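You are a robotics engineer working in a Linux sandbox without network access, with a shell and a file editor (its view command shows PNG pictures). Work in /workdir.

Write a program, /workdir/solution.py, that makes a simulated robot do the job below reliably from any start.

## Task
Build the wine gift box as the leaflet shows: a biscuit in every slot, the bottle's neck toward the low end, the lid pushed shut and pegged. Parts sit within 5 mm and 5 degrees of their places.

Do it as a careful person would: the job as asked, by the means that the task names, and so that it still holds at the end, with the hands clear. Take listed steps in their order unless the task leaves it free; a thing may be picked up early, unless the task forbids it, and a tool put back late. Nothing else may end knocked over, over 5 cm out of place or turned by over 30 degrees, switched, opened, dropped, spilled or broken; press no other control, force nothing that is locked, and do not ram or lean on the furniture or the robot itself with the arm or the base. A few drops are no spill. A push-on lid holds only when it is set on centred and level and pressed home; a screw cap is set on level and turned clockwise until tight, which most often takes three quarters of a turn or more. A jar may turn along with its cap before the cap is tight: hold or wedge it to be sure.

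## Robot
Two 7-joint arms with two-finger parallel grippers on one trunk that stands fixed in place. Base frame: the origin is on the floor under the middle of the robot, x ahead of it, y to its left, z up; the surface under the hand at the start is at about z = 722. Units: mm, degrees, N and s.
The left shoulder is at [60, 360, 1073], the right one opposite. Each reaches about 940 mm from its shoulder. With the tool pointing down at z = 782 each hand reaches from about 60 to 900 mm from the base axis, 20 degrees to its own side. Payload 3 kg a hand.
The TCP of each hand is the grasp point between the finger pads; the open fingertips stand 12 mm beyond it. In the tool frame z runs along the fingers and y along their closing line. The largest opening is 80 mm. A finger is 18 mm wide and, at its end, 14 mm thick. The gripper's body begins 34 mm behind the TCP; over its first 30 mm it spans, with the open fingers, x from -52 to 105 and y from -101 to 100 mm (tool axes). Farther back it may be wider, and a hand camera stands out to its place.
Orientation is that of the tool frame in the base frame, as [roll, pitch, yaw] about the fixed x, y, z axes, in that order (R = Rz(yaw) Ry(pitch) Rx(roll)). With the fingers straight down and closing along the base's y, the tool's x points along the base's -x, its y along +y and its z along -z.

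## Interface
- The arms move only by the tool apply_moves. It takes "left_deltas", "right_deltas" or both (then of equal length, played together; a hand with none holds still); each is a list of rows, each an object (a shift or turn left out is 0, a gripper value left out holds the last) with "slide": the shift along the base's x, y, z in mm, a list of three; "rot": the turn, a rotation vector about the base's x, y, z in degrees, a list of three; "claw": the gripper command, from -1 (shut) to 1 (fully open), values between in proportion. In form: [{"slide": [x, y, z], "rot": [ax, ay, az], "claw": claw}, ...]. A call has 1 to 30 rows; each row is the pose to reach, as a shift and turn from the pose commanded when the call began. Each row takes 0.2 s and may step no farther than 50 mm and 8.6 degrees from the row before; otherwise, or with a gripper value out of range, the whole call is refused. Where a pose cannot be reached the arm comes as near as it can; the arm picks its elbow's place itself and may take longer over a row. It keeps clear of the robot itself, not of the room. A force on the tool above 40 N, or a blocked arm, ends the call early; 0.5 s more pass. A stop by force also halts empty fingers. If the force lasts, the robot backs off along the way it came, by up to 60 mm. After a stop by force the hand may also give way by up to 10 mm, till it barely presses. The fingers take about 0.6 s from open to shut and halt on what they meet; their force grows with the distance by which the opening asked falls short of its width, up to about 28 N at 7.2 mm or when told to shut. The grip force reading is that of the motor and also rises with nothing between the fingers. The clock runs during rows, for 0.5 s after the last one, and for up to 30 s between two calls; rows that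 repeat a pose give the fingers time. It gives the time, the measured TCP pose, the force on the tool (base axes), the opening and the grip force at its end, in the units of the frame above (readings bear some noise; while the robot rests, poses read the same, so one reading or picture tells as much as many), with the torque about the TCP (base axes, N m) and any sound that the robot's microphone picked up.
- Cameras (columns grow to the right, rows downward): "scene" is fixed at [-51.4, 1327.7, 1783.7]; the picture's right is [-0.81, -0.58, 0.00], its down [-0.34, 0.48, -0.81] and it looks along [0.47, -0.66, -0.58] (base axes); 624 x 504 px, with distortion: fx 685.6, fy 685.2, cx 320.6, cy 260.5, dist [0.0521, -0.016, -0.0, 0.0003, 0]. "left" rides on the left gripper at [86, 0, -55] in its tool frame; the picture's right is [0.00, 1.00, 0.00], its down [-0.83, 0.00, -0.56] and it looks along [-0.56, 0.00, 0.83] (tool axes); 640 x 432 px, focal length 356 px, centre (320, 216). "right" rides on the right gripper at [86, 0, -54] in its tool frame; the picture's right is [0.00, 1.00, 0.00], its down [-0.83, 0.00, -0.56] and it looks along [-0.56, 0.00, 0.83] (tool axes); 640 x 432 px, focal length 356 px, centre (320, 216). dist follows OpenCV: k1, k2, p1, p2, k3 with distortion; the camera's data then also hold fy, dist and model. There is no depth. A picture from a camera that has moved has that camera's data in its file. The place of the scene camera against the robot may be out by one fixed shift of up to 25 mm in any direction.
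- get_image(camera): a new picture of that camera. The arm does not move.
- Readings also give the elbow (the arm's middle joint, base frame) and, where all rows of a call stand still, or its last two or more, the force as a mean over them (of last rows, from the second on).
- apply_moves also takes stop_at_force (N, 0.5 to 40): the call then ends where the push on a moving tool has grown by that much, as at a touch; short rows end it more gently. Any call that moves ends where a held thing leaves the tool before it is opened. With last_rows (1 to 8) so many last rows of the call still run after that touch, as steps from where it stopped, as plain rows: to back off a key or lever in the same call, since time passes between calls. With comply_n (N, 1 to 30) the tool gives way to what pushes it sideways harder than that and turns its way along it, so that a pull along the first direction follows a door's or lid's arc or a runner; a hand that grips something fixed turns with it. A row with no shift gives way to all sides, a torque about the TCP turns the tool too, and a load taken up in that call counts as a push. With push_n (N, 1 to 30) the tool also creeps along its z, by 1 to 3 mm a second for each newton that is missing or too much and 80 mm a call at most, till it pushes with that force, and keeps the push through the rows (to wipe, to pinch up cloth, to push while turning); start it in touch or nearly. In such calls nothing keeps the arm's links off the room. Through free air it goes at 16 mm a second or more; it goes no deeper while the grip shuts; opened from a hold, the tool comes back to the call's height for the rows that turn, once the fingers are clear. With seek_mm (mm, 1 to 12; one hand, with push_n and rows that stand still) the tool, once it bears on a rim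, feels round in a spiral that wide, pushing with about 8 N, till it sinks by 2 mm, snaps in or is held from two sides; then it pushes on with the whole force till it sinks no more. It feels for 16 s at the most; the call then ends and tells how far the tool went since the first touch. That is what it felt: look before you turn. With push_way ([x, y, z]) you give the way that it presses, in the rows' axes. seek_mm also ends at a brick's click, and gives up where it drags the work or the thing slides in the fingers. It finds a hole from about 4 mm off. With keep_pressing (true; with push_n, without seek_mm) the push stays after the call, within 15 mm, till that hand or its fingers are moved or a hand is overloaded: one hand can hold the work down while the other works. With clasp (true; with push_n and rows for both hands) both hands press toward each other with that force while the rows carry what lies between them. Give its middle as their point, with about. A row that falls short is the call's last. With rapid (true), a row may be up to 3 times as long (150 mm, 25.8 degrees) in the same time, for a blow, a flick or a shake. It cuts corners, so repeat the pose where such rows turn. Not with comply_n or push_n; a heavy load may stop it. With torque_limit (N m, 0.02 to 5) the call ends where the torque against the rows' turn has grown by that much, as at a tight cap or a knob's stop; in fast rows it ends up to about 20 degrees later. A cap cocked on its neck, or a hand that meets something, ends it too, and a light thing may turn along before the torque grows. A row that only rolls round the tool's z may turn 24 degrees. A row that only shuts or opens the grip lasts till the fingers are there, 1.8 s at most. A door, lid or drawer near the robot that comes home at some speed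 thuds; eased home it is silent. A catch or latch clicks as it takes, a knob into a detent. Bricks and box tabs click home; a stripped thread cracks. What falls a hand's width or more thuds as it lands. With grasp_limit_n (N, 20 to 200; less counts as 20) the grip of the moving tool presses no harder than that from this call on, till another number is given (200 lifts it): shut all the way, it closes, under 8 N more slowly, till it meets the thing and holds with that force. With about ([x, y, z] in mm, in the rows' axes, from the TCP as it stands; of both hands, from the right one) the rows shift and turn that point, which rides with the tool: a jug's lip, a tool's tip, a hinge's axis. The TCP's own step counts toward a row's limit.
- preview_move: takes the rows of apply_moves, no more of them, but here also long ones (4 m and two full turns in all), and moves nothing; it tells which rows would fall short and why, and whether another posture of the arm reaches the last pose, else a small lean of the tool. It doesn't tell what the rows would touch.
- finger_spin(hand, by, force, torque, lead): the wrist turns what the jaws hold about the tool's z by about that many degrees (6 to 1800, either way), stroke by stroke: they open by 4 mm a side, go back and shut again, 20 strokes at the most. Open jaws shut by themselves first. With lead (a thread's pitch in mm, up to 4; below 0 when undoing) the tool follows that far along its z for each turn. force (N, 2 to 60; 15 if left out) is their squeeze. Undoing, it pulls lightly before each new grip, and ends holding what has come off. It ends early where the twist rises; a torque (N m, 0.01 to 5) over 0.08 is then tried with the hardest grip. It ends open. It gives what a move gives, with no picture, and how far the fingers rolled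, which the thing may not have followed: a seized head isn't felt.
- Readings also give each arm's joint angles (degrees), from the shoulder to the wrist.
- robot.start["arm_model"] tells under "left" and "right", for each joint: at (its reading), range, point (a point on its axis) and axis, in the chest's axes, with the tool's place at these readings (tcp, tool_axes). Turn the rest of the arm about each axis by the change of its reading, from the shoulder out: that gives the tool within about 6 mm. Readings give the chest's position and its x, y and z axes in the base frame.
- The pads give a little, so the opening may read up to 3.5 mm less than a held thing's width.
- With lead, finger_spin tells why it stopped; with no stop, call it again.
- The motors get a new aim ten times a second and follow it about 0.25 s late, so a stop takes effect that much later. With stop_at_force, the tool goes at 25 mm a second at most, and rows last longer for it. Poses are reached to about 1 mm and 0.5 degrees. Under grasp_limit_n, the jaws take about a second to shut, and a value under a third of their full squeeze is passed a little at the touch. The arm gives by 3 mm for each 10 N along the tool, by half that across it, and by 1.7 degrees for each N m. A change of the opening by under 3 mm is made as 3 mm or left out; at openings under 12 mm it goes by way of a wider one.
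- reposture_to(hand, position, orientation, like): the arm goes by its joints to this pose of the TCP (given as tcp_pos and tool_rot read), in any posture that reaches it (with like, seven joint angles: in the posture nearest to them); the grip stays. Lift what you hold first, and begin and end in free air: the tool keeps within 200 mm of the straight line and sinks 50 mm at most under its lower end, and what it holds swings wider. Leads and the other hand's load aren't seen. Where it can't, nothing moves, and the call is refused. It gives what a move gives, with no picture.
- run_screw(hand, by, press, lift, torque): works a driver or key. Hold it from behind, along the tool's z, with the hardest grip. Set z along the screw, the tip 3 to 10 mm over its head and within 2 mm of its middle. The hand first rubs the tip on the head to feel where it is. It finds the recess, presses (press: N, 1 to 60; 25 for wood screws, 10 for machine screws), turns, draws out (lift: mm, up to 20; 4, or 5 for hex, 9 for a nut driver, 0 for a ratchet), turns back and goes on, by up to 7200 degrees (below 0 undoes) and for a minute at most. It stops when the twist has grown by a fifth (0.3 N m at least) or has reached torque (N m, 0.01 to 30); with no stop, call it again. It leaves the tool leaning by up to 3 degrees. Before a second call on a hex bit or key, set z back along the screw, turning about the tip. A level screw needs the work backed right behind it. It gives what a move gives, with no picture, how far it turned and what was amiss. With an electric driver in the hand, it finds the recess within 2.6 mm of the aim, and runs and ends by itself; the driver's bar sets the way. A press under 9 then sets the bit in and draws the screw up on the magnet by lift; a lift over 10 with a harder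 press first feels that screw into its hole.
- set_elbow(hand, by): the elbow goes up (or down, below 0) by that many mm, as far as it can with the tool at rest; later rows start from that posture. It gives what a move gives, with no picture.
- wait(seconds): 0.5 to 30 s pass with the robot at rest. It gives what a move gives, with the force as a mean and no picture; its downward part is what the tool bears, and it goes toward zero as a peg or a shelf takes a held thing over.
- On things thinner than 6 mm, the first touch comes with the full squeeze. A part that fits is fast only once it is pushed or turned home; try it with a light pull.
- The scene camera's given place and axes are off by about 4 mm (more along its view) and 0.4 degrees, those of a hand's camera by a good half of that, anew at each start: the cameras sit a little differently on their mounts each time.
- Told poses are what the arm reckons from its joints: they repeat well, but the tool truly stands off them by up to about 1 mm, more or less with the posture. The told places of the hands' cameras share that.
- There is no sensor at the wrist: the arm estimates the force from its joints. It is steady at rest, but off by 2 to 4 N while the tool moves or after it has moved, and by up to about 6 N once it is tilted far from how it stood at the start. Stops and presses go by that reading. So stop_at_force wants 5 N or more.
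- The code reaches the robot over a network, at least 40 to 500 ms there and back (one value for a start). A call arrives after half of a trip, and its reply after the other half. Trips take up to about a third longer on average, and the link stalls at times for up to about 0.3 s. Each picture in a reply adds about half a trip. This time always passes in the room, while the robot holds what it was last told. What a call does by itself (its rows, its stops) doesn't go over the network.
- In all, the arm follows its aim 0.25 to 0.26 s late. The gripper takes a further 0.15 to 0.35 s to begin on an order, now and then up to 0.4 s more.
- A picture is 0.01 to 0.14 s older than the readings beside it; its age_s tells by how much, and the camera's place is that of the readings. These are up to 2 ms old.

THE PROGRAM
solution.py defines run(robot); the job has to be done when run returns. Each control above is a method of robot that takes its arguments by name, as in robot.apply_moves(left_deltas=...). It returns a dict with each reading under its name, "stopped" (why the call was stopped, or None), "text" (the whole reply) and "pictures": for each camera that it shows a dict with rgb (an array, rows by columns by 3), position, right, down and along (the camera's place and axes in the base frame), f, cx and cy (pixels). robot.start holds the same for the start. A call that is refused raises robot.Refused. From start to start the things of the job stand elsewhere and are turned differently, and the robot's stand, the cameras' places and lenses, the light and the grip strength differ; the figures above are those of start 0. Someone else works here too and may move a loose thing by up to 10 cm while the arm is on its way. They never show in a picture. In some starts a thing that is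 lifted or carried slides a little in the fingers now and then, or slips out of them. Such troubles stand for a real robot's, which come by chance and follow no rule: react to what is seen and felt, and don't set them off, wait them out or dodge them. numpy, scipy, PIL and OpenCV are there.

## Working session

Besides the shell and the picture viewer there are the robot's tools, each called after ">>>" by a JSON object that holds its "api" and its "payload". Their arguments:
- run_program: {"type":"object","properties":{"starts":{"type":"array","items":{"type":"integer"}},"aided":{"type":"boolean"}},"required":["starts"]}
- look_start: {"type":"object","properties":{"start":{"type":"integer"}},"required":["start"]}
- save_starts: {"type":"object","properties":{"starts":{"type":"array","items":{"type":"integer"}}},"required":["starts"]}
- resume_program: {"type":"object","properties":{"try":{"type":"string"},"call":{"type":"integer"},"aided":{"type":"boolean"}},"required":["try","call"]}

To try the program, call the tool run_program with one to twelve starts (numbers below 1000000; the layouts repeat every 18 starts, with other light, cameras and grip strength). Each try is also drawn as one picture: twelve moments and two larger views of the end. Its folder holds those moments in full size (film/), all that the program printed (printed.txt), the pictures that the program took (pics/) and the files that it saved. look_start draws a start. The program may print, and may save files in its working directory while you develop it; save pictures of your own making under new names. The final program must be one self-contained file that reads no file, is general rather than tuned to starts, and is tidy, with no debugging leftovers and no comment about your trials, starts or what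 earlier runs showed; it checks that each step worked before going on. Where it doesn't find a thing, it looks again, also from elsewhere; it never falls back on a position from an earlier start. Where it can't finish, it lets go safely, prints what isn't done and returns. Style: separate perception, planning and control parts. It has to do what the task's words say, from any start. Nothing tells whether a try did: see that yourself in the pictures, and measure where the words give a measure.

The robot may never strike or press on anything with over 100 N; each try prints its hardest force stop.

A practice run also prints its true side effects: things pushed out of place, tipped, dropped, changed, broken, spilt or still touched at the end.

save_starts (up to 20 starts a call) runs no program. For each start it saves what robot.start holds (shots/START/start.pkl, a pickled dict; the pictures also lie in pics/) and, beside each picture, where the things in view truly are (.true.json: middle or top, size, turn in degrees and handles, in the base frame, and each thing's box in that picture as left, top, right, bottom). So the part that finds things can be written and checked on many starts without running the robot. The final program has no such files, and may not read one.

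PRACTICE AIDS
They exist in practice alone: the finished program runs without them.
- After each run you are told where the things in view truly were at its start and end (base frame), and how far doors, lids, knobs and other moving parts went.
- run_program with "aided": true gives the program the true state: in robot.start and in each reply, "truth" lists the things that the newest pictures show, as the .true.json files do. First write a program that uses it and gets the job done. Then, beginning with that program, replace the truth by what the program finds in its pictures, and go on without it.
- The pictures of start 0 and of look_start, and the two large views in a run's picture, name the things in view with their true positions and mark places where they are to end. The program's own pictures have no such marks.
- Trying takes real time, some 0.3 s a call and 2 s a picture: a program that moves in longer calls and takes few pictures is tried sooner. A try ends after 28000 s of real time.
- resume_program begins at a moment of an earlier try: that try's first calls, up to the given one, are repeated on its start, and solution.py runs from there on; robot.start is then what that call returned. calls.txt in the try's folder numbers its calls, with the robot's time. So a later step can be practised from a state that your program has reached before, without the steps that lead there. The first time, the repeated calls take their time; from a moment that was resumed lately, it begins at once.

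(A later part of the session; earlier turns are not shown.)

```bash
cd /workdir; ls; wc -l src/*; cat src/a_geometry.py src/b_shapes.py
```

```text
dev
old
pics
runs
shots
solution.py
src
start0
   82 src/a_geometry.py
  268 src/b_shapes.py
  321 src/c_vision.py
  272 src/d_plan.py
  140 src/e_hand.py
  227 src/f_eyes.py
  258 src/g_fitting.py
  174 src/h_job.py
 1742 total
"""Builds the wine gift box: bottom, biscuits, sides, ends, yokes, bottle, lid and peg."""
from contextlib import suppress
from copy import copy, deepcopy
from dataclasses import dataclass
from functools import partial
from itertools import compress, islice, product

import cv2
import numpy as np
from scipy.ndimage import gaussian_filter, gaussian_filter1d, maximum_filter, maximum_filter1d, uniform_filter1d
from scipy.optimize import least_squares
from scipy.spatial.transform import Rotation

# ======================================================================================
# Geometry: poses are 4 x 4 matrices, in mm and degrees
# ======================================================================================

X, Y, Z = np.eye(3)
inv = np.linalg.inv
norm = np.linalg.norm


def pose(x=0.0, y=0.0, z=0.0, roll=0.0, pitch=0.0, yaw=0.0):
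    frame = np.eye(4)
    frame[:3, :3] = Rotation.from_euler("xyz", [roll, pitch, yaw], degrees=True).as_matrix()
    frame[:3, 3] = x, y, z
    return frame


def nudge(step):
    """The pose for a shift and a rotation vector."""
    frame = np.eye(4)
    frame[:3, :3] = Rotation.from_rotvec(np.array(step[3:], float), degrees=True).as_matrix()
    frame[:3, 3] = step[:3]
    return frame


def offset(origin, frame):
    """Shift and rotation vector that lead from one pose to another, in the first one's axes."""
    step = inv(origin) @ frame
    return np.r_[step[:3, 3], Rotation.from_matrix(step[:3, :3]).as_rotvec(degrees=True)]


def difference(start, goal):
    """Shift and rotation vector that lead from one pose to another, in the base's axes."""
    turn = Rotation.from_matrix(goal[:3, :3] @ start[:3, :3].T)
    return np.r_[goal[:3, 3] - start[:3, 3], turn.as_rotvec(degrees=True)]


def moved(frame, step):
    """A pose after a shift, and a turn if one is given, in the base's axes."""
    frame = frame.copy()
    frame[:3, 3] += step[:3]
    if len(step) > 3:
        frame[:3, :3] = nudge(step)[:3, :3] @ frame[:3, :3]
    return frame


def at_height(frame, z):
    return moved(frame, Z * (z - frame[2, 3]))


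def place(frame, points):
    return np.asarray(points, float) @ frame[:3, :3].T + frame[:3, 3]


def unit(vectors):
    return vectors / (norm(vectors, axis=-1, keepdims=True) + 1e-12)


def heading(frame):
    return float(np.degrees(np.arctan2(frame[1, 0], frame[0, 0])))


def levelled(frame):
    return pose(*frame[:3, 3], yaw=heading(frame))


def wrapped(angle):
    return (angle + 180.0) % 360.0 - 180.0


# ======================================================================================
# Perception: what the kit's parts look like
# ======================================================================================

BRIGHT, DARK, EITHER = 1, -1, 0


class Shape:
    """A part's visible edges, cut into short pieces, and the blocks that it fills.

    An edge row holds start, end, the normal of its face, the way into that face,
    and whether the face looks brighter or darker than what lies beside it.
    """

    def __init__(self, piece=9.0):
        self.piece = piece
        self.edges = np.zeros((0, 13))
        self.blocks = []
        self.rods = []

    def block(self, x, y, z):
        self.blocks.append((np.eye(4), *np.array([sorted(x), sorted(y), sorted(z)], float).T))

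    def rod(self, start, end, radius, tone=EITHER):
        self.rods.append((np.array(start, float), np.array(end, float), radius, tone))

    def pieces(self, start, end, normal, inward, tone):
        count = max(1, round(norm(np.subtract(end, start)) / self.piece))
        cuts = np.linspace(start, end, count + 1)
        return np.c_[cuts[:-1], cuts[1:], np.tile(np.r_[normal, inward, tone], (count, 1))]

    def line(self, start, end, normal, inward, tone):
        self.edges = np.r_[self.edges, self.pieces(start, end, normal, inward, tone)]

    def face(self, corners, normal, tone=EITHER):
        """The rim of a flat face."""
        corners = np.array(corners, float)
        following = np.roll(corners, -1, axis=0)
        sense = np.sign(np.cross(corners, following).sum(0) @ normal)
        for start, end in zip(corners, following):
            self.line(start, end, normal, sense * unit(np.cross(normal, end - start)), tone)

    def top(self, x, y, z, tone):
        self.face([(x[0], y[0], z), (x[1], y[0], z), (x[1], y[1], z), (x[0], y[1], z)], Z, tone)

    def disc(self, x, y, z, radius, tone):
        angles = np.radians(np.arange(0, 360, 30))
        self.face([(x + radius * np.cos(a), y + radius * np.sin(a), z) for a in angles], Z, tone)

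    def broad_faces(self, half_profile, half_thickness):
        """Both faces of an upright plate whose profile is mirrored in x."""
        profile = [*half_profile, *((-x, z) for x, z in reversed(half_profile) if x)]
        for way in (-1, 1):
            self.face([(x, way * half_thickness, z) for x, z in profile], way * Y)

    def narrow_faces(self, x, y, z):
        """The upright edges of a plate's two narrow faces."""
        for way in (-1, 1):
            for edge, inward in ((y[0], Y), (y[1], -Y)):
                self.line((way * x, edge, z[0]), (way * x, edge, z[1]), way * X, inward, EITHER)

    def lengthwise(self):
        """The shape with only those edges that stay where they are when it slides along x."""
        shape = copy(self)
        shape.edges = self.edges[norm(self.edges[:, 4:6] - self.edges[:, 1:3], axis=1) < 0.01]
        return shape

    def edges_from(self, eye):
        """All edges, with the outlines that the round parts have from this point."""
        edges = [self.edges]
        for start, end, radius, tone in self.rods:
            axis = unit(end - start)
            toward = eye - start - axis * ((eye - start) @ axis)
            cosine = min(radius / (norm(toward) + 1e-9), 1.0)
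            for way in (-1, 1):
                out = cosine * unit(toward) + way * np.sqrt(1 - cosine ** 2) * np.cross(axis, unit(toward))
                edges.append(self.pieces(start + radius * out, end + radius * out, unit(toward), -out, tone))
        return np.concatenate(edges)

    def hull(self, spacing=8.0):
        """Points all over the blocks' surfaces."""
        points = []
        for _, low, high in self.blocks:
            axes = [np.linspace(a, b, int(np.ceil((b - a) / spacing)) + 1) for a, b in zip(low, high)]
            grid = np.stack(np.meshgrid(*axes), -1).reshape(-1, 3)
            points.append(grid[((grid == low) | (grid == high)).any(1)])
        return np.concatenate(points)


class Group:
    """Several posed shapes taken as one, in the frame of a given origin."""

    def __init__(self, bodies, origin):
        self.members = [(shape, inv(origin) @ frame) for shape, frame in bodies]
        self.blocks = [(frame @ own, low, high) for shape, frame in self.members for own, low, high in shape.blocks]

    def edges_from(self, eye):
        rows = []
        for shape, frame in self.members:
            edges, turn = shape.edges_from(place(inv(frame), eye)), frame[:3, :3].T
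            rows.append(np.c_[place(frame, edges[:, :3]), place(frame, edges[:, 3:6]),
                              edges[:, 6:9] @ turn, edges[:, 9:12] @ turn, edges[:, 12]])
        return np.concatenate(rows)


def span(half, middle=0.0):
    return middle - half, middle + half


# The box's frame lies in the middle of the bottom's top face, with x toward the low end.
BOARD_THICKNESS, BOTTOM_THICKNESS, RACK_HEIGHT = 12.0, 18.0, 16.0
HALF_LENGTH, HALF_WIDTH, LID_HALF_LENGTH = 143.0, 61.0, 135.0
SIDE_Y, SIDE_SLOT_X, END_X, YOKE_X = 53.5, 85.0, 135.5, 72.0
RIM_Z, EAR_Z, GROOVE_Z, BISCUIT_Z, SLOT_DEPTH = 90.0, 14.7, (74.8, 82.0), 10.5, 12.5
PIN_LENGTH, PEG_LENGTH, PEG_HOLE = 15.0, 33.0, (-50.0, -100.0)


def board_shape():
    shape = Shape(piece=16.0)
    shape.top(span(160), span(400), 0, DARK)
    shape.block(span(160), span(400), (-BOARD_THICKNESS, 0))
    shape.top(span(38, -50), span(130, 5), RACK_HEIGHT, DARK)
    shape.disc(*PEG_HOLE, RACK_HEIGHT, 3.5, DARK)
    shape.block(span(38, -50), span(130, 5), (0, RACK_HEIGHT))
    return shape


def bottom_shape():
    shape = Shape()
    shape.top(span(143), span(61), 0, BRIGHT)
    shape.block(span(143), span(61), (-BOTTOM_THICKNESS, 0))
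    shape.narrow_faces(143, span(61), (-BOTTOM_THICKNESS, 0))
    for way in (-1, 1):
        shape.line((way * 143, -61, -BOTTOM_THICKNESS), (way * 143, 61, -BOTTOM_THICKNESS), way * X, Z, EITHER)
        shape.top(span(2.25, way * END_X), span(31.5), 0, DARK)
        for y in (-SIDE_Y, SIDE_Y):
            shape.top(span(31.5, way * SIDE_SLOT_X), span(2.25, y), 0, DARK)
    return shape


def biscuit_shape():
    shape = Shape()
    xs = np.linspace(-24, 24, 9)
    rim = np.c_[xs, np.zeros(9), np.sqrt(39.84 ** 2 - xs ** 2) - 28.34]
    for start, end in zip(rim, rim[1:]):
        normal = unit(np.cross(end - start, Y))
        for way in (-1, 1):
            shape.line(start + 2 * way * Y, end + 2 * way * Y, normal, -way * Y, EITHER)
            shape.line(2 * way * Y - start, 2 * way * Y - end, way * Y, normal, EITHER)
    for length, height in ((24, 3.4), (14, 8.9), (4, 11.3)):
        shape.block(span(length), span(2), span(height))
    return shape


def side_shape():
    """The trim is on the -y face."""
    shape = Shape()
    grooves = [(x + dx, y, RIM_Z) for x in (YOKE_X, -YOKE_X) for dx, y in ((5, 7.5), (5, 3.5), (-5, 3.5), (-5, 7.5))]
    shape.face([(-143, -7.5, RIM_Z), (143, -7.5, RIM_Z), (143, 7.5, RIM_Z), *grooves, (-143, 7.5, RIM_Z)], Z, BRIGHT)
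    for way in (-1, 1):
        shape.line((way * 143, 7.5, 0), (way * 143, 7.5, GROOVE_Z[0]), Y, -way * X, EITHER)
        shape.line((way * 143, -7.5, 0), (way * 143, -7.5, RIM_Z), way * X, Y, BRIGHT)
        shape.line((way * 143, 7.5, 0), (way * 143, 7.5, GROOVE_Z[0]), unit(way * X - Y), -Y, EITHER)
        shape.line((way * 143, -10, 0), (way * 143, -10, RIM_Z), unit(-way * X - Y / 4), -way * X, DARK)
        for y, facing in ((-10, way), (-7.5, -way)):
            shape.line((way * 131, y, 0), (way * 131, y, 78), unit(facing * X - Y / 4), way * X, DARK)
        for edge in (-1, 1):
            x = way * YOKE_X + 4.9 * edge
            shape.line((x, 7.5, 18), (x, 7.5, 72), Y, edge * X, EITHER)
    shape.line((-131, -10, 78), (131, -10, 78), -Y, Z, DARK)
    shape.line((-125, -7.5, 0), (125, -7.5, 0), -Y, Z, EITHER)
    shape.line((-143, 7.5, 0), (143, 7.5, 0), Y, Z, EITHER)
    shape.line((-143, 7.5, GROOVE_Z[1]), (143, 7.5, GROOVE_Z[1]), Y, Z, BRIGHT)
    shape.block(span(143), (-7.5, 3.5), (0, RIM_Z))
    shape.block(span(143), (-10, -7.5), (78, RIM_Z))
    for x in ((-143, -77), (-67, 67), (77, 143)):
        shape.block(x, (3.5, 7.5), (0, RIM_Z))
    return shape


def end_shape(height, holed):
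    shape = Shape(piece=7.0)
    shape.top(span(45.5), span(7.5), height, BRIGHT)
    shape.broad_faces([(45.5, 0), (45.5, height)], 7.5)
    shape.narrow_faces(45.5, span(7.5), (0, height))
    shape.block(span(45.5), span(7.5), (0, height))
    if holed:
        shape.disc(0, 0, height, 3.75, DARK)
    return shape


def yoke_shape(height, horn, radius, floor):
    shape = Shape(piece=6.0)
    cradle = [(radius * np.sin(a), floor + radius * (1 - np.cos(a))) for a in np.radians([75, 60, 45, 30, 15, 0])]
    shape.broad_faces([(0, 0), (45.2, 0), (45.2, EAR_Z), (49.2, EAR_Z), (49.2, height), (horn, height), *cradle], 4.5)
    shape.narrow_faces(49.2, span(4.4), (EAR_Z + 2, height))
    for way in (-1, 1):
        shape.top((way * horn, way * 49.2), span(4.4), height, EITHER)
        shape.block((way * horn, way * 49.2), span(4.4), (EAR_Z, height))
    shape.block(span(45.2), span(4.4), (0, floor))
    return shape


def bottle_shape():
    """The neck points along x."""
    shape = Shape(piece=12.0)
    shape.rod((-115, 0, 0), (22, 0, 0), 28.5)
    shape.rod((64, 0, 0), (118, 0, 0), 13.2)
    ring = np.array([(0, np.sin(a), np.cos(a)) for a in np.radians(np.arange(-60, 61, 15))])
    for x, radius, inward, tone in ((-82, 28.5, X, BRIGHT), (-11, 28.5, -X, BRIGHT), (82, 13.2, X, EITHER)):
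        for start, end in zip(ring, ring[1:]):
            shape.line(x * X + radius * start, x * X + radius * end, unit(start + end), inward, tone)
    for width, height in ((20, 20), (27, 8), (8, 27)):
        shape.block((-120, 30), span(width), span(height))
    shape.block((30, 120), span(9), span(9))
    return shape


def lid_shape():
    shape = Shape(piece=10.0)
    shape.line((135, -49.5, 6), (135, 49.5, 6), Z, -X, EITHER)
    shape.line((-135, -49.5, 6), (-135, 49.5, 6), Z, X, BRIGHT)
    for way in (-1, 1):
        shape.line((-135, way * 49.5, 6), (135, way * 49.5, 6), Z, -way * Y, BRIGHT)
    shape.disc(127.5, 0, 6, 4, DARK)
    shape.top(span(34, 45), span(8), 22, DARK)
    shape.block(span(135), span(49.5), (0, 6))
    shape.block(span(35, 45), span(9), (6, 22))
    return shape


def peg_shape():
    shape = Shape(piece=4.0)
    shape.rod((0, 0, PIN_LENGTH + 1), (0, 0, PEG_LENGTH - 3), 7.9)
    shape.rod((0, 0, 2), (0, 0, PIN_LENGTH - 1), 2.75)
    shape.disc(0, 0, PEG_LENGTH, 6.2, EITHER)
    shape.block(span(5.5), span(5.5), (PIN_LENGTH, PEG_LENGTH))
    shape.block(span(1.9), span(1.9), (0, PIN_LENGTH))
    return shape


def hand_shape(gap, margin=0.0):
    """Fingers, body, camera and wrist in the tool's frame."""
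    shape = Shape()
    for way in (-1, 1):
        for z, thickness in (((-9, 12 + margin), 14.5), ((-17, -9), 21), ((-34, -17), 26.5)):
            shape.block(span(9 + margin), (way * (gap / 2 - margin / 2), way * (gap / 2 + thickness + margin)), z)
    shape.block(span(23), span(101), (-70, -32))
    shape.block(span(32), span(101), (-115, -70))
    shape.block((-53, -23), span(18), (-85, -32))
    shape.block((55, 106), span(19), (-100, -32))
    shape.block(span(60), span(60), (-200, -115))
    return shape


def pad_shape(y):
    """The line where a finger's dark pad meets its pale body, in the tool's frame."""
    shape = Shape(piece=3.0)
    shape.line((8, y, 10.5), (8, y, -1.5), X, -np.sign(y) * Y, DARK)
    return shape


BOARD, BOTTOM, BISCUIT, SIDE = board_shape(), bottom_shape(), biscuit_shape(), side_shape()
TALL_END, LOW_END = end_shape(RIM_Z, False), end_shape(74, True)
BODY_YOKE, NECK_YOKE = yoke_shape(39.5, 31.7, 30, 11.6), yoke_shape(54.5, 17.8, 15.3, 27.5)
BOTTLE, LID, PEG = bottle_shape(), lid_shape(), peg_shape()
```

```bash
cd /workdir; cat src/d_plan.py src/e_hand.py
```

```text
# ======================================================================================
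# Planning: the kit, where each part belongs, and how a hand gets there
# ======================================================================================

TABLE_Z = 722.0
DOWN = pose(roll=180, yaw=180)
WRIST_YAWS = (-190.0, 100.0)
LEANS = (0, -12, 12, -25, 25, -33, 33, 42)
SHOULDERS = {"left": np.array([60.0, 360.0, 1073.0]), "right": np.array([60.0, -360.0, 1073.0])}
ARM_LENGTH, WRIST_BEHIND, WRIST_ASIDE = 713.0, 207.0, 88.0
LOWEST_IN_BOX = 59.5            # the tool's height when the hand's body is just over the rim
LID_X, LID_AT_MOUTH = 7.7, HALF_LENGTH + LID_HALF_LENGTH


def tool_pose(x=0.0, y=0.0, z=0.0, yaw=0.0, lean=0.0):
    """Fingers down; at yaw 0 the camera is on the robot's side, and a positive lean raises it."""
    return pose(x, y, z, pitch=lean, yaw=yaw) @ DOWN


def tool_yaw(tool):
    """The tool's yaw, counted round the middle of the wrist's range."""
    return wrapped(heading(tool @ DOWN) - np.mean(WRIST_YAWS)) + np.mean(WRIST_YAWS)


def within_reach(arm, tool):
    """Whether the wrist is near enough to the shoulder, and within its range of turning."""
    shoulder = place(inv(tool), SHOULDERS[arm])
    stretch = np.hypot(shoulder[2] + WRIST_BEHIND, norm(shoulder[:2]) - WRIST_ASIDE)
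    return stretch < ARM_LENGTH and WRIST_YAWS[0] < tool_yaw(tool) < WRIST_YAWS[1]


def leaned(grip, lean):
    """A grip turned about the pads, with the fingertips no lower than before."""
    rise = 5 * np.cos(np.radians(lean)) + 9 * abs(np.sin(np.radians(lean))) - 5
    return moved(grip @ pose(z=7, pitch=lean) @ pose(z=-7), rise * Z)


def viewpoint(mount, target, bearing, elevation, distance):
    """The tool's pose from which its camera looks along the bearing and down at a point."""
    tool = tool_pose(yaw=bearing, lean=elevation - 61)
    sight = pose(pitch=elevation, yaw=bearing)[:3, 0]
    return moved(tool, target - distance * sight - (tool @ mount)[:3, 3])


def headroom(points, bodies, margin):
    """How high the points are over the table and over all that stands under them, or within the margin of that."""
    room = points[:, 2].min() - TABLE_Z
    for shape, frame in bodies:
        local = place(inv(frame), points)
        for _, low, high in shape.blocks:
            over = ((local[:, :2] > low[:2] - margin) & (local[:, :2] < high[:2] + margin)).all(1)
            if over.any():
                room = min(room, local[over, 2].min() - high[2])
    return room


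def is_free(arm, tool, hull, bodies, margin):
    """Whether the arm reaches a pose in which the hull, given in the tool's frame, touches nothing."""
    return within_reach(arm, tool) and headroom(place(tool, hull), bodies, margin) > 0.8


def crossing(start, goal):
    """Poses from one to the other that keep the wrist within its range."""
    if abs(tool_yaw(goal) - tool_yaw(start)) < 150:
        return [start, goal]
    return [start, tool_pose(*(start[:3, 3] + goal[:3, 3]) / 2, (tool_yaw(start) + tool_yaw(goal)) / 2), goal]


def route(hull, start, goal, bodies, clearance):
    """Poses that lead up, across and down, so that the hull, given in the tool's frame, passes over all bodies."""
    across = crossing(at_height(start, 0), at_height(goal, 0))
    height = 0.0
    for first, last in zip(across, across[1:]):
        step = difference(first, last)
        for share in np.linspace(0, 1, 2 + int(norm(step[:3]) / 16 + norm(step[3:]) / 5)):
            height = max(height, clearance - headroom(place(moved(first, share * step), hull), bodies, 10.0))
    path = [start, *crossing(*(at_height(end, max(height, end[2, 3])) for end in (start, goal))), goal]
    return [frame for last, frame in zip(path, path[1:]) if norm(difference(last, frame)) > 0.01] or [goal]


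@dataclass(eq=False)
class Place:
    """Where a part is put. It meets a rim or slot at each gate, a height over its final one."""
    base: "Part"
    frame: np.ndarray
    gates: tuple = ()
    release: float = 0.0        # the height at which the hand can go no deeper and lets go
    watched: bool = True        # by the other hand's camera, too
    snug: float = 0.0           # the shift across the part that takes up its play
    tolerance: float = 4.0


@dataclass(eq=False)
class Part:
    name: str
    shape: Shape
    home: np.ndarray            # its holder, in the board's frame
    seat: Place = None
    grip: np.ndarray = None     # the tool's pose, in the part's frame
    width: float = 0.0          # between the fingers
    turns: tuple = (0,)         # the turns about z that leave it the same
    clearance: float = 28.0     # kept under it while it is carried
    pace: float = 65.0          # slow enough for it to stay upright if it should slip out
    frame: np.ndarray = None    # where it is thought to be
    seated: bool = False

    @property
    def opening(self):
        return min(self.width + (14 if self.width < 12 else 22), 80)

    @property
    def letting_go(self):
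        return self.width + (10 if self.width < 40 else 2.5)

    @property
    def foot(self):
        """How high its frame is over what it stands on."""
        return -self.shape.hull()[:, 2].min()

    def alike(self, frame, other):
        """The pose that the part could as well be said to have, and that is turned least from the other."""
        return min((frame @ pose(yaw=turn) for turn in self.turns), key=lambda f: norm(offset(other, f)[3:]))


class Kit:
    """The parts, in the leaflet's order, and what is known of them."""

    def __init__(self):
        both = (0, 180)
        self.board = Part("board", BOARD, pose())
        self.bottom = box = Part("bottom", BOTTOM, pose(75, 0, BOTTOM_THICKNESS, yaw=-90), turns=both)
        slots = [(SIDE_SLOT_X, SIDE_Y, 180), (END_X, 0, 90), (SIDE_SLOT_X, -SIDE_Y, 0),
                 (-SIDE_SLOT_X, SIDE_Y, 180), (-END_X, 0, 90), (-SIDE_SLOT_X, -SIDE_Y, 180)]
        self.biscuits = [
            Part(f"biscuit {k + 1}", BISCUIT, pose(-50, 34 * k - 55, 15.2),
                 Place(box, pose(x, y, -1, yaw=yaw), (SLOT_DEPTH,), watched=False), tool_pose(z=15), 4, both, 9, 45)
            for k, (x, y, yaw) in enumerate(slots)]
        self.sides = [
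            Part(name, SIDE, pose(0, home), Place(box, seat, (BISCUIT_Z,), snug=-1.1, tolerance=7),
                 tool_pose(0, -1.25, 80), 17.5, clearance=38)
            for name, home, seat in (("far side", 250.3, pose(0, SIDE_Y, yaw=180)),
                                     ("near side", 195.3, pose(0, -SIDE_Y)))]
        self.ends = [
            Part(name, shape, pose(75 * way, 308), Place(box, pose(END_X * way, yaw=90), (RIM_Z, BISCUIT_Z)),
                 tool_pose(z=height), 15, both)
            for name, shape, way, height in (("tall end", TALL_END, -1, 84), ("low end", LOW_END, 1, 68))]
        self.yokes = [
            Part(name, shape, pose(75 * way, 365),
                 Place(box, pose(YOKE_X * way, yaw=90), (RIM_Z, RIM_Z - EAR_Z), LOWEST_IN_BOX - height),
                 tool_pose(x, 0, height), 9, both)
            for name, shape, way, x, height in (("body yoke", BODY_YOKE, -1, -33, 41),
                                                ("neck yoke", NECK_YOKE, 1, -28, 57))]
        self.bottle = Part("bottle", BOTTLE, pose(0, -215, 35), Place(box, pose(1.5, 0, 40.4), (78,), 34),
                           tool_pose(-42, 0, 8), 57)
        self.lid = Part("lid", LID, pose(0, -335, 14), Place(box, pose(LID_X, 0, GROOVE_Z[0])),
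                        tool_pose(66, 0, 21), 18)
        self.peg = Part("peg", PEG, pose(*PEG_HOLE, RACK_HEIGHT - PIN_LENGTH),
                        Place(box, pose(END_X, 0, GROOVE_Z[0] + 6 - PIN_LENGTH, yaw=90), (PIN_LENGTH,)),
                        tool_pose(z=31), 15.8, (0, -30, 30, -60, 60, -90, 90, -120, -150, 180), 14)
        self.peg_holder = Place(self.board, self.peg.home, (PIN_LENGTH,), watched=False)
        self.lid_started = Place(box, pose(LID_AT_MOUTH - 118, 0, GROOVE_Z[0]), tolerance=20)
        self.order = [*self.biscuits, *self.sides, *self.ends, *self.yokes, self.bottle, self.lid, self.peg]
        self.parts = [self.board, self.bottom, *self.order]

    def as_delivered(self):
        """The board with all parts in their holders, as one shape."""
        return Group([(part.shape, part.home) for part in self.parts if part is not self.peg], np.eye(4))

    def lay_out(self, board):
        for part in self.parts[:-1]:
            part.frame = board @ part.home

    def joined(self, base):
        """A part and all that is seated on it."""
        return [base] + [part for part in self.order if part.seated and part.seat.base is base]

    def assembly(self, base, firm=False):
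        """A part with all that is seated on it as one shape, and the bodies that are left.

        The firm shape of the box leaves out all that can creep along it.
        """
        members = [base, *self.ends, *self.sides] if firm else self.joined(base)
        shapes = [part.shape.lengthwise() if firm and part in self.sides else part.shape for part in members]
        return Group(zip(shapes, (part.frame for part in members)), base.frame), self.bodies(*members)

    def relocate(self, base, frame):
        change = frame @ inv(base.frame)
        for part in self.joined(base):
            part.frame = change @ part.frame

    def bodies(self, *without):
        return [(part.shape, part.frame) for part in self.parts if part not in without and part.frame is not None]

    def surfaces(self):
        """The heights of the table, the board, and the rack and bottom on it."""
        board = self.board.frame[2, 3]
        return board - BOARD_THICKNESS, board, board + (RACK_HEIGHT + BOTTOM_THICKNESS) / 2

    def walls(self, x, z):
        """The points of the far and the near side's inner faces at this place along the box, in the box's frame."""
        return [place(inv(self.bottom.frame) @ side.frame, (x * side.seat.frame[0, 0], 7.5, z)) for side in self.sides]

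    def target(self, part, where, rise=0.0):
        """The part's pose at a height over its place; between the sides it is centred on them as they stand."""
        frame = moved(where.frame, rise * Z)
        if where is part.seat and part in (*self.ends, *self.yokes):
            far, near = self.walls(frame[0, 3], np.clip(rise + EAR_Z, 0, RIM_Z))
            frame[1, 3] = (far[1] + near[1]) / 2
            if part in self.yokes:
                frame = pose((far[0] + near[0]) / 2, *frame[1:3, 3], yaw=np.degrees(np.arctan2(*(far - near)[1::-1])))
        return where.base.frame @ frame

    def misfit(self, part, where):
        """The shift and turn by which a part is off its place."""
        goal = self.target(part, where)
        return offset(goal, part.alike(part.frame, goal))

    def in_place(self, part, where):
        shift, turn = np.split(self.misfit(part, where), 2)
        return norm(shift) < where.tolerance and norm(turn[:2] if part is self.peg else turn) < 4.5

    def heights(self, part, where):
        """How high over its place each end of the part's foot is."""
        reach = min(part.shape.hull()[:, 0].max(), SIDE_SLOT_X)
        return place(inv(self.target(part, where)) @ part.frame, [reach * X, -reach * X])[:, 2]

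    def settle(self, part, where):
        """Notes that a part is in its place. Once seated, only a side has room to stand elsewhere along the box."""
        part.seated = where is part.seat
        free = (part in self.sides, 0, 0, 0, 0, 0) if part.seated else (1, 1, 0, 0, 0, 1)
        part.frame = self.target(part, where) @ nudge(self.misfit(part, where) * free)

    def shelf(self, part, resting):
        """Where a part that was taken from a resting pose is set down for the time being."""
        frame = inv(self.board.frame) @ resting
        if part in (*self.sides, *self.ends, *self.yokes):
            y = 480 if part is self.sides[1] else 550
            frame = pose(-45, y, -BOARD_THICKNESS, yaw=180 * round(heading(frame) / 180))
        elif part is self.peg:
            frame = pose(-130, 10, yaw=heading(frame))
        return Place(self.board, frame, watched=False, tolerance=15)

    def grips(self, arm, part, where):
        """The grips with which the hand touches nothing else, here or at the place, the best first.

        Each comes with the part's pose, named so that the grip is the same at the place.
        """
        taking, leaving = hand_shape(part.opening).hull(), hand_shape(part.letting_go).hull()
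        goal, bodies = where.base.frame @ moved(where.frame, where.release * Z), self.bodies(part)
        for lean in LEANS:
            for turn, flip in product(part.turns, (0, 180) if len(part.turns) == 1 else (0,)):
                grip = leaned(part.grip @ pose(yaw=flip), lean)
                if is_free(arm, part.frame @ pose(yaw=turn) @ grip, taking, bodies, 1.5):
                    for spin in part.turns:
                        if is_free(arm, goal @ pose(yaw=spin) @ grip, leaving, bodies, -0.5 if part is self.bottle else 1.5):
                            yield part.frame @ pose(yaw=turn - spin), pose(yaw=spin) @ grip

    def peg_in_the_way(self):
        """Whether the peg stands so near the bottom that it hinders the work or is shut in by the finished box."""
        finished = deepcopy(self)
        finished.bottom.frame = moved(self.bottom.frame, self.pull())
        finished.parts = [finished.board, *finished.sides, finished.peg]
        for side in finished.sides:
            side.frame = finished.target(side, side.seat)
        beside = np.abs(place(inv(self.bottom.frame), self.peg.frame[:3, 3])[:2]) - (HALF_LENGTH, HALF_WIDTH)
        return beside.max() < 50 or not any(finished.grips("left", finished.peg, finished.peg.seat))

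    def pull(self):
        """The shift that brings the bottom up to the biscuit rack, where the arm reaches all its slots."""
        return self.board.frame[:3, 0] * (52.5 - place(inv(self.board.frame), self.bottom.frame[:3, 3])[0])


# ======================================================================================
# Control: one hand
# ======================================================================================

ROW_TIME, ROWS_PER_CALL = 0.2, 30
LAG_NOISE = np.array([0.8, 0.8, 1.2, 0.25, 0.25, 0.25])
ALONG_PADS = np.array([1, 0, 1, 0, 1, 0])       # the shifts and the turn that a part can make between the pads


class Trouble(Exception):
    """A step did not go as planned."""


class Blocked(Trouble):
    """The hand met something, or could not reach its goal."""


class Dropped(Trouble):
    """The held part left the fingers."""


class Hand:
    """Moves one hand. It keeps the pose that it has commanded, tool, and the one that the arm reports, actual."""

    def __init__(self, robot, name):
        self.robot, self.name = robot, name
        self.load = None            # the part in the fingers
        self.hold = np.eye(4)       # its pose in the tool's frame
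        self.taken_from = None      # its pose before that
        self.reading = robot.start
        self.tool = self.actual
        self.mount = inv(self.tool) @ camera_pose(robot.start["pictures"][name])

    def note(self, reply):
        self.reading = {**self.reading, **reply}
        if self.load:
            self.load.frame = self.actual @ self.hold

    @property
    def actual(self):
        return pose(*self.reading[self.name + "_tcp_pos"], *self.reading[self.name + "_tool_rot"])

    @property
    def gap(self):
        return self.reading[self.name + "_finger_gap"]

    def hull(self, gap=0.0):
        """Points on the hand and on its load, in the tool's frame."""
        points = hand_shape(max(gap, self.gap)).hull()
        return np.r_[points, place(self.hold, self.load.shape.hull())] if self.load else points

    def rows(self, frames):
        rows, turn = [], np.zeros(3)
        for frame in frames:
            shift, rot = np.split(difference(self.tool, frame), 2)
            turn = min((rot, rot - 360 * unit(rot)), key=lambda option: norm(option - turn))
            rows.append({"slide": shift.tolist(), "rot": turn.tolist()})
        return rows

    def reaches(self, goals):
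        """Whether the arm can follow these poses, with a little to spare."""
        rows = self.rows([moved(goal, 4 * X) for goal in goals])
        return "fall short" not in self.robot.preview_move(**{self.name + "_deltas": rows})["text"]

    def play(self, frames, gap=None, **options):
        """Runs one call through these poses; returns whether the hand got to the last."""
        rows = self.rows(frames)
        if gap is not None:
            rows[0]["claw"] = float(np.clip(gap / 40 - 1, -1, 1))
        self.note(self.robot.apply_moves(**{self.name + "_deltas": rows}, **options))
        stopped, step = self.reading["stopped"], difference(self.tool, frames[-1])
        arrived = not stopped and norm(difference(frames[-1], self.actual)[:3]) < 8
        if arrived:
            self.tool = frames[-1]
        elif stopped and "row's line" in stopped and norm(step[3:]) < 0.5:
            way = unit(step[:3])
            self.tool = moved(self.tool, way * (difference(self.tool, self.actual)[:3] @ way))
        else:
            self.tool = self.actual
        trace(self, rows, options)  #D
        if self.load and self.gap < max(0.4 * self.load.width, self.load.width - 6):
            part, self.load = self.load, None
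            raise Dropped(f"the {part.name} slipped out of the fingers")
        return arrived

    def follow(self, goals, speed=200.0, turn=40.0, rest=0, gap=None, **options):
        """Moves through the poses on straight lines; returns whether the hand got to the last."""
        path = [self.tool]
        for goal in goals:
            start = path[-1]
            step = difference(start, goal)
            count = int(np.ceil(max(norm(step[:3]) / speed, norm(step[3:]) / turn, 1e-3) / ROW_TIME))
            paces = np.r_[0.3, 0.7, np.ones(count - 2), 0.7, 0.3] if count > 2 else np.ones(count)
            path += [moved(start, share * step) for share in np.cumsum(paces) / paces.sum()]
        path += path[-1:] * rest
        return all(self.play(path[first:first + ROWS_PER_CALL], gap if first == 1 else None, **options)
                   for first in range(1, len(path), ROWS_PER_CALL))

    def move(self, *goals, **options):
        """Moves through free air."""
        if not self.follow(goals, **options):
            raise Blocked(f"the {self.name} hand was stopped: {self.reading['stopped'] or 'out of reach'}")
        lag = difference(self.tool, self.actual)
        self.tool = moved(self.tool, lag - np.clip(lag, -LAG_NOISE, LAG_NOISE))

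    def rise(self, height, speed=70.0):
        self.move(moved(self.tool, height * Z), speed=speed, rest=1)

    def touch(self, goal, speed, force, via=()):
        """Moves slowly till the force is met; returns how far the hand stays short of the goal."""
        way = unit(difference(self.tool, goal)[:3])
        self.follow([*via, goal], speed=speed, turn=8.0, stop_at_force=force)
        return difference(self.actual, goal)[:3] @ way

    def steer(self, point, goal):
        """Shifts the hand till, by the readings, a point that rides with the tool is at the goal."""
        for _ in range(4):
            miss = goal - place(self.actual, point)
            if norm(miss) < 0.45:
                break
            self.move(moved(self.tool, miss), speed=20, rest=2)

    def open(self, gap):
        self.load = None
        self.play([self.tool], gap)

    def close_on(self, part, grip):
        """Shuts the fingers, which centre a part between their pads; returns whether they hold it."""
        any(self.play([self.tool], 0.0) for _ in range(3))
        self.play([self.tool] * 2)
        if -3.6 <= self.gap - part.width <= 1.5 and self.gap > 0.45 * part.width:
            self.load, self.taken_from = part, part.frame
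            self.hold = nudge(offset(self.actual, part.frame @ grip) * ALONG_PADS) @ inv(grip)
        return self.load is part

    def picture(self):
        self.note(self.robot.get_image(camera=self.name))
        return self.reading["pictures"][self.name]
```

```bash
cd /workdir; cat src/h_job.py
```

```text
# ======================================================================================
# Control: the job
# ======================================================================================

class Job(Arms):
    def choose_grip(self, hand, part, where):
        """The best grip that is clear and in reach both here and at the part's place."""
        for frame, grip in islice(self.kit.grips(hand.name, part, where), 40):
            taking, leaving = frame @ grip, self.kit.target(part, where, where.release) @ grip
            above = [moved(tool, 100 * Z) for tool in (taking, leaving)]
            if hand.reaches([*crossing(hand.tool, above[0])[1:], taking, *crossing(*above), leaving]):
                part.frame = frame
                return grip
        raise Trouble(f"there is no way to take the {part.name}")

    def line_up(self, hand, part, grip):
        """Measures a part from just above its grip; returns whether it is there."""
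        for _ in range(3):
            guess = part.frame
            self.travel(hand, moved(guess @ grip, 35 * Z), gap=part.opening)
            view = self.look(hand)
            hand.mount = view.mount = centred_on_fingers(view, hand.gap)
            if not self.refit(part, [view], (5, 5, 1.5, 0, 0, 0 if part is self.kit.peg else 3)):
                return False
            if norm(offset(guess, part.frame)) < 3.5:
                break
        return True

    def grasp(self, hand, part, grip):
        """Shuts the fingers on a part; returns whether they hold it."""
        goal = part.frame @ grip
        hand.move(moved(goal, 16 * Z), speed=80)
        if hand.touch(goal, 25, 12) < 2 and hand.close_on(part, grip):
            return True
        hand.open(part.opening)
        hand.move(moved(goal, 40 * Z), speed=60)
        return False

    def pick(self, hand, part, where):
        """Takes a part up with a grip that suits its place; returns whether that worked."""
        grip = self.choose_grip(hand, part, where)
        log("grip", part.name, v6(part.frame @ grip @ DOWN))  #D
        if not (self.line_up(hand, part, grip) and self.grasp(hand, part, grip)):
            return False
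        part.seated = False
        hand.rise(25, speed=45)
        return True

    def empty(self, hand):
        """Sets down what a hand still holds, and lifts it clear."""
        if hand.load:
            Insertion(self, hand, self.kit.shelf(hand.load, hand.taken_from)).set_down()
        else:
            hand.rise(30)

    def put(self, part, where, hand=None, fitting=Insertion):
        """Takes a part to a place. After a mishap it is looked for, and taken again from where it has come to be."""
        kit, hand = self.kit, hand or self.left
        resting = part.frame
        for attempt in range(6):
            try:
                if attempt:
                    self.empty(hand)
                    self.find(part, [resting, kit.target(part, where)])
                    resting = part.frame
                if kit.in_place(part, where) or (self.pick(hand, part, where) and fitting(self, hand, where).run()):
                    return kit.settle(part, where)
                say(f"The {part.name} is not where it should be.")
            except (Blocked, Dropped) as mishap:
                say(f"Trying again: {mishap}.")
        raise Trouble(f"the {part.name} could not be put in its place")

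    def clear_the_way(self):
        """Puts the peg in its holder if it hinders, and sets the near side down where it leaves room for the hand."""
        kit, side = self.kit, self.kit.sides[1]
        if kit.peg_in_the_way():
            self.put(kit.peg, kit.peg_holder)
        self.put(side, kit.shelf(side, side.frame))

    def pull_bottom(self):
        """Draws the loose bottom near with the open fingers behind its far edge."""
        kit, hand, bottom = self.kit, self.left, self.kit.bottom
        hook = tool_pose(-12, HALF_WIDTH + 15, 3, 90, -15)
        for _ in range(3):
            if norm(kit.pull()) < 3:
                return
            self.travel(hand, moved(bottom.frame @ hook, 40 * Z), gap=80)
            if self.refit(bottom, [self.look(hand)], (5, 5, 1.5, 0, 0, 2)):
                start, pull = bottom.frame @ hook, kit.pull()
                hand.move(moved(start, 15 * Z), speed=80)
                if hand.touch(start, 25, 12) < 3:
                    hand.touch(moved(start, pull + 6.5 * unit(pull)), 20, 15)
                    kit.relocate(bottom, moved(bottom.frame, pull))
                hand.move(moved(hand.tool, -5 * unit(pull)), moved(hand.tool, 50 * Z - 5 * unit(pull)), speed=80)
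            self.face(hand, bottom.frame[:3, 3], 0, 60, 200)
            if not self.refit(bottom, [self.look(hand)], (10, 10, 1.5, 0, 0, 4)):
                self.find(bottom)

    def square_sides(self):
        """Pushes sides that have crept along the box back flush with the bottom; returns whether any had."""
        crept = np.array([wall[0] for wall in self.kit.walls(0, 0)])
        log("   crept", crept)  #D
        ways = [way for way in (-1, 1) if (way * crept).max() > 3]
        for way in ways:
            self.brace(way)
            self.unbrace()
        return bool(ways)

    def start_lid(self):
        self.retire(self.left)
        self.put(self.kit.lid, self.kit.lid_started, self.right, LidFeed)

    def shut_lid(self):
        """Takes the started lid by its handle with the left hand, which reaches farther, and pushes it home."""
        kit, hand, lid = self.kit, self.left, self.kit.lid
        for attempt in range(5):
            out = kit.misfit(lid, lid.seat)[0]
            if abs(out) < 0.6 + 0.25 * attempt:
                return kit.settle(lid, lid.seat)
            grips = (leaned(tool_pose(22, 0, 21, 180), lean) for lean in (0, 12, 25))
            grip = next((one for one in grips if hand.reaches(self.path(hand, hand.tool, lid.frame @ one))), None)
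            if grip is None:
                break
            self.travel(hand, moved(lid.frame @ grip, 35 * Z), gap=lid.opening)
            if self.grasp(hand, lid, grip):
                with suppress(Dropped):
                    hand.touch(moved(hand.tool, -out * kit.bottom.frame[:3, 0]), 25, 12)
                hand.open(lid.opening)
                hand.rise(40)
            self.see_shut_lid()
            if attempt == 0 and self.square_sides():
                self.see_shut_lid()
        raise Trouble("the lid does not shut")

    def steps(self):
        kit = self.kit

        def fitting(parts):
            return [(part.name, partial(self.put, part, part.seat)) for part in parts]

        return [("survey", self.survey), ("clear", self.clear_the_way), ("pull", self.pull_bottom),
                *fitting([*kit.biscuits, *kit.sides]), ("square", self.square_sides),
                *fitting([*kit.ends, *kit.yokes, kit.bottle]),
                ("start lid", self.start_lid), ("shut lid", self.shut_lid), *fitting([kit.peg])]

    def perform(self, step):
        """Does a step, anew if a hand is stopped on the way."""
        for _ in range(2):
            try:
                return step()
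            except Blocked as mishap:
                say(f"Trying again: {mishap}.")
                self.stand_clear()
        step()

    def stand_clear(self):
        for hand in (self.left, self.right):
            with suppress(Trouble, hand.robot.Refused):
                if hand.load:
                    self.empty(hand)
                self.retire(hand)


def run(robot):
    job = Job(robot)
    steps = job.steps()
    try:
        while steps:
            job.perform(steps[0][1])
            del steps[0]
        say("The box is built.")
    except (Trouble, robot.Refused) as trouble:
        say(f"Stopped: {trouble}. Not done: {', '.join(name for name, _ in steps)}.")
    job.stand_clear()
```

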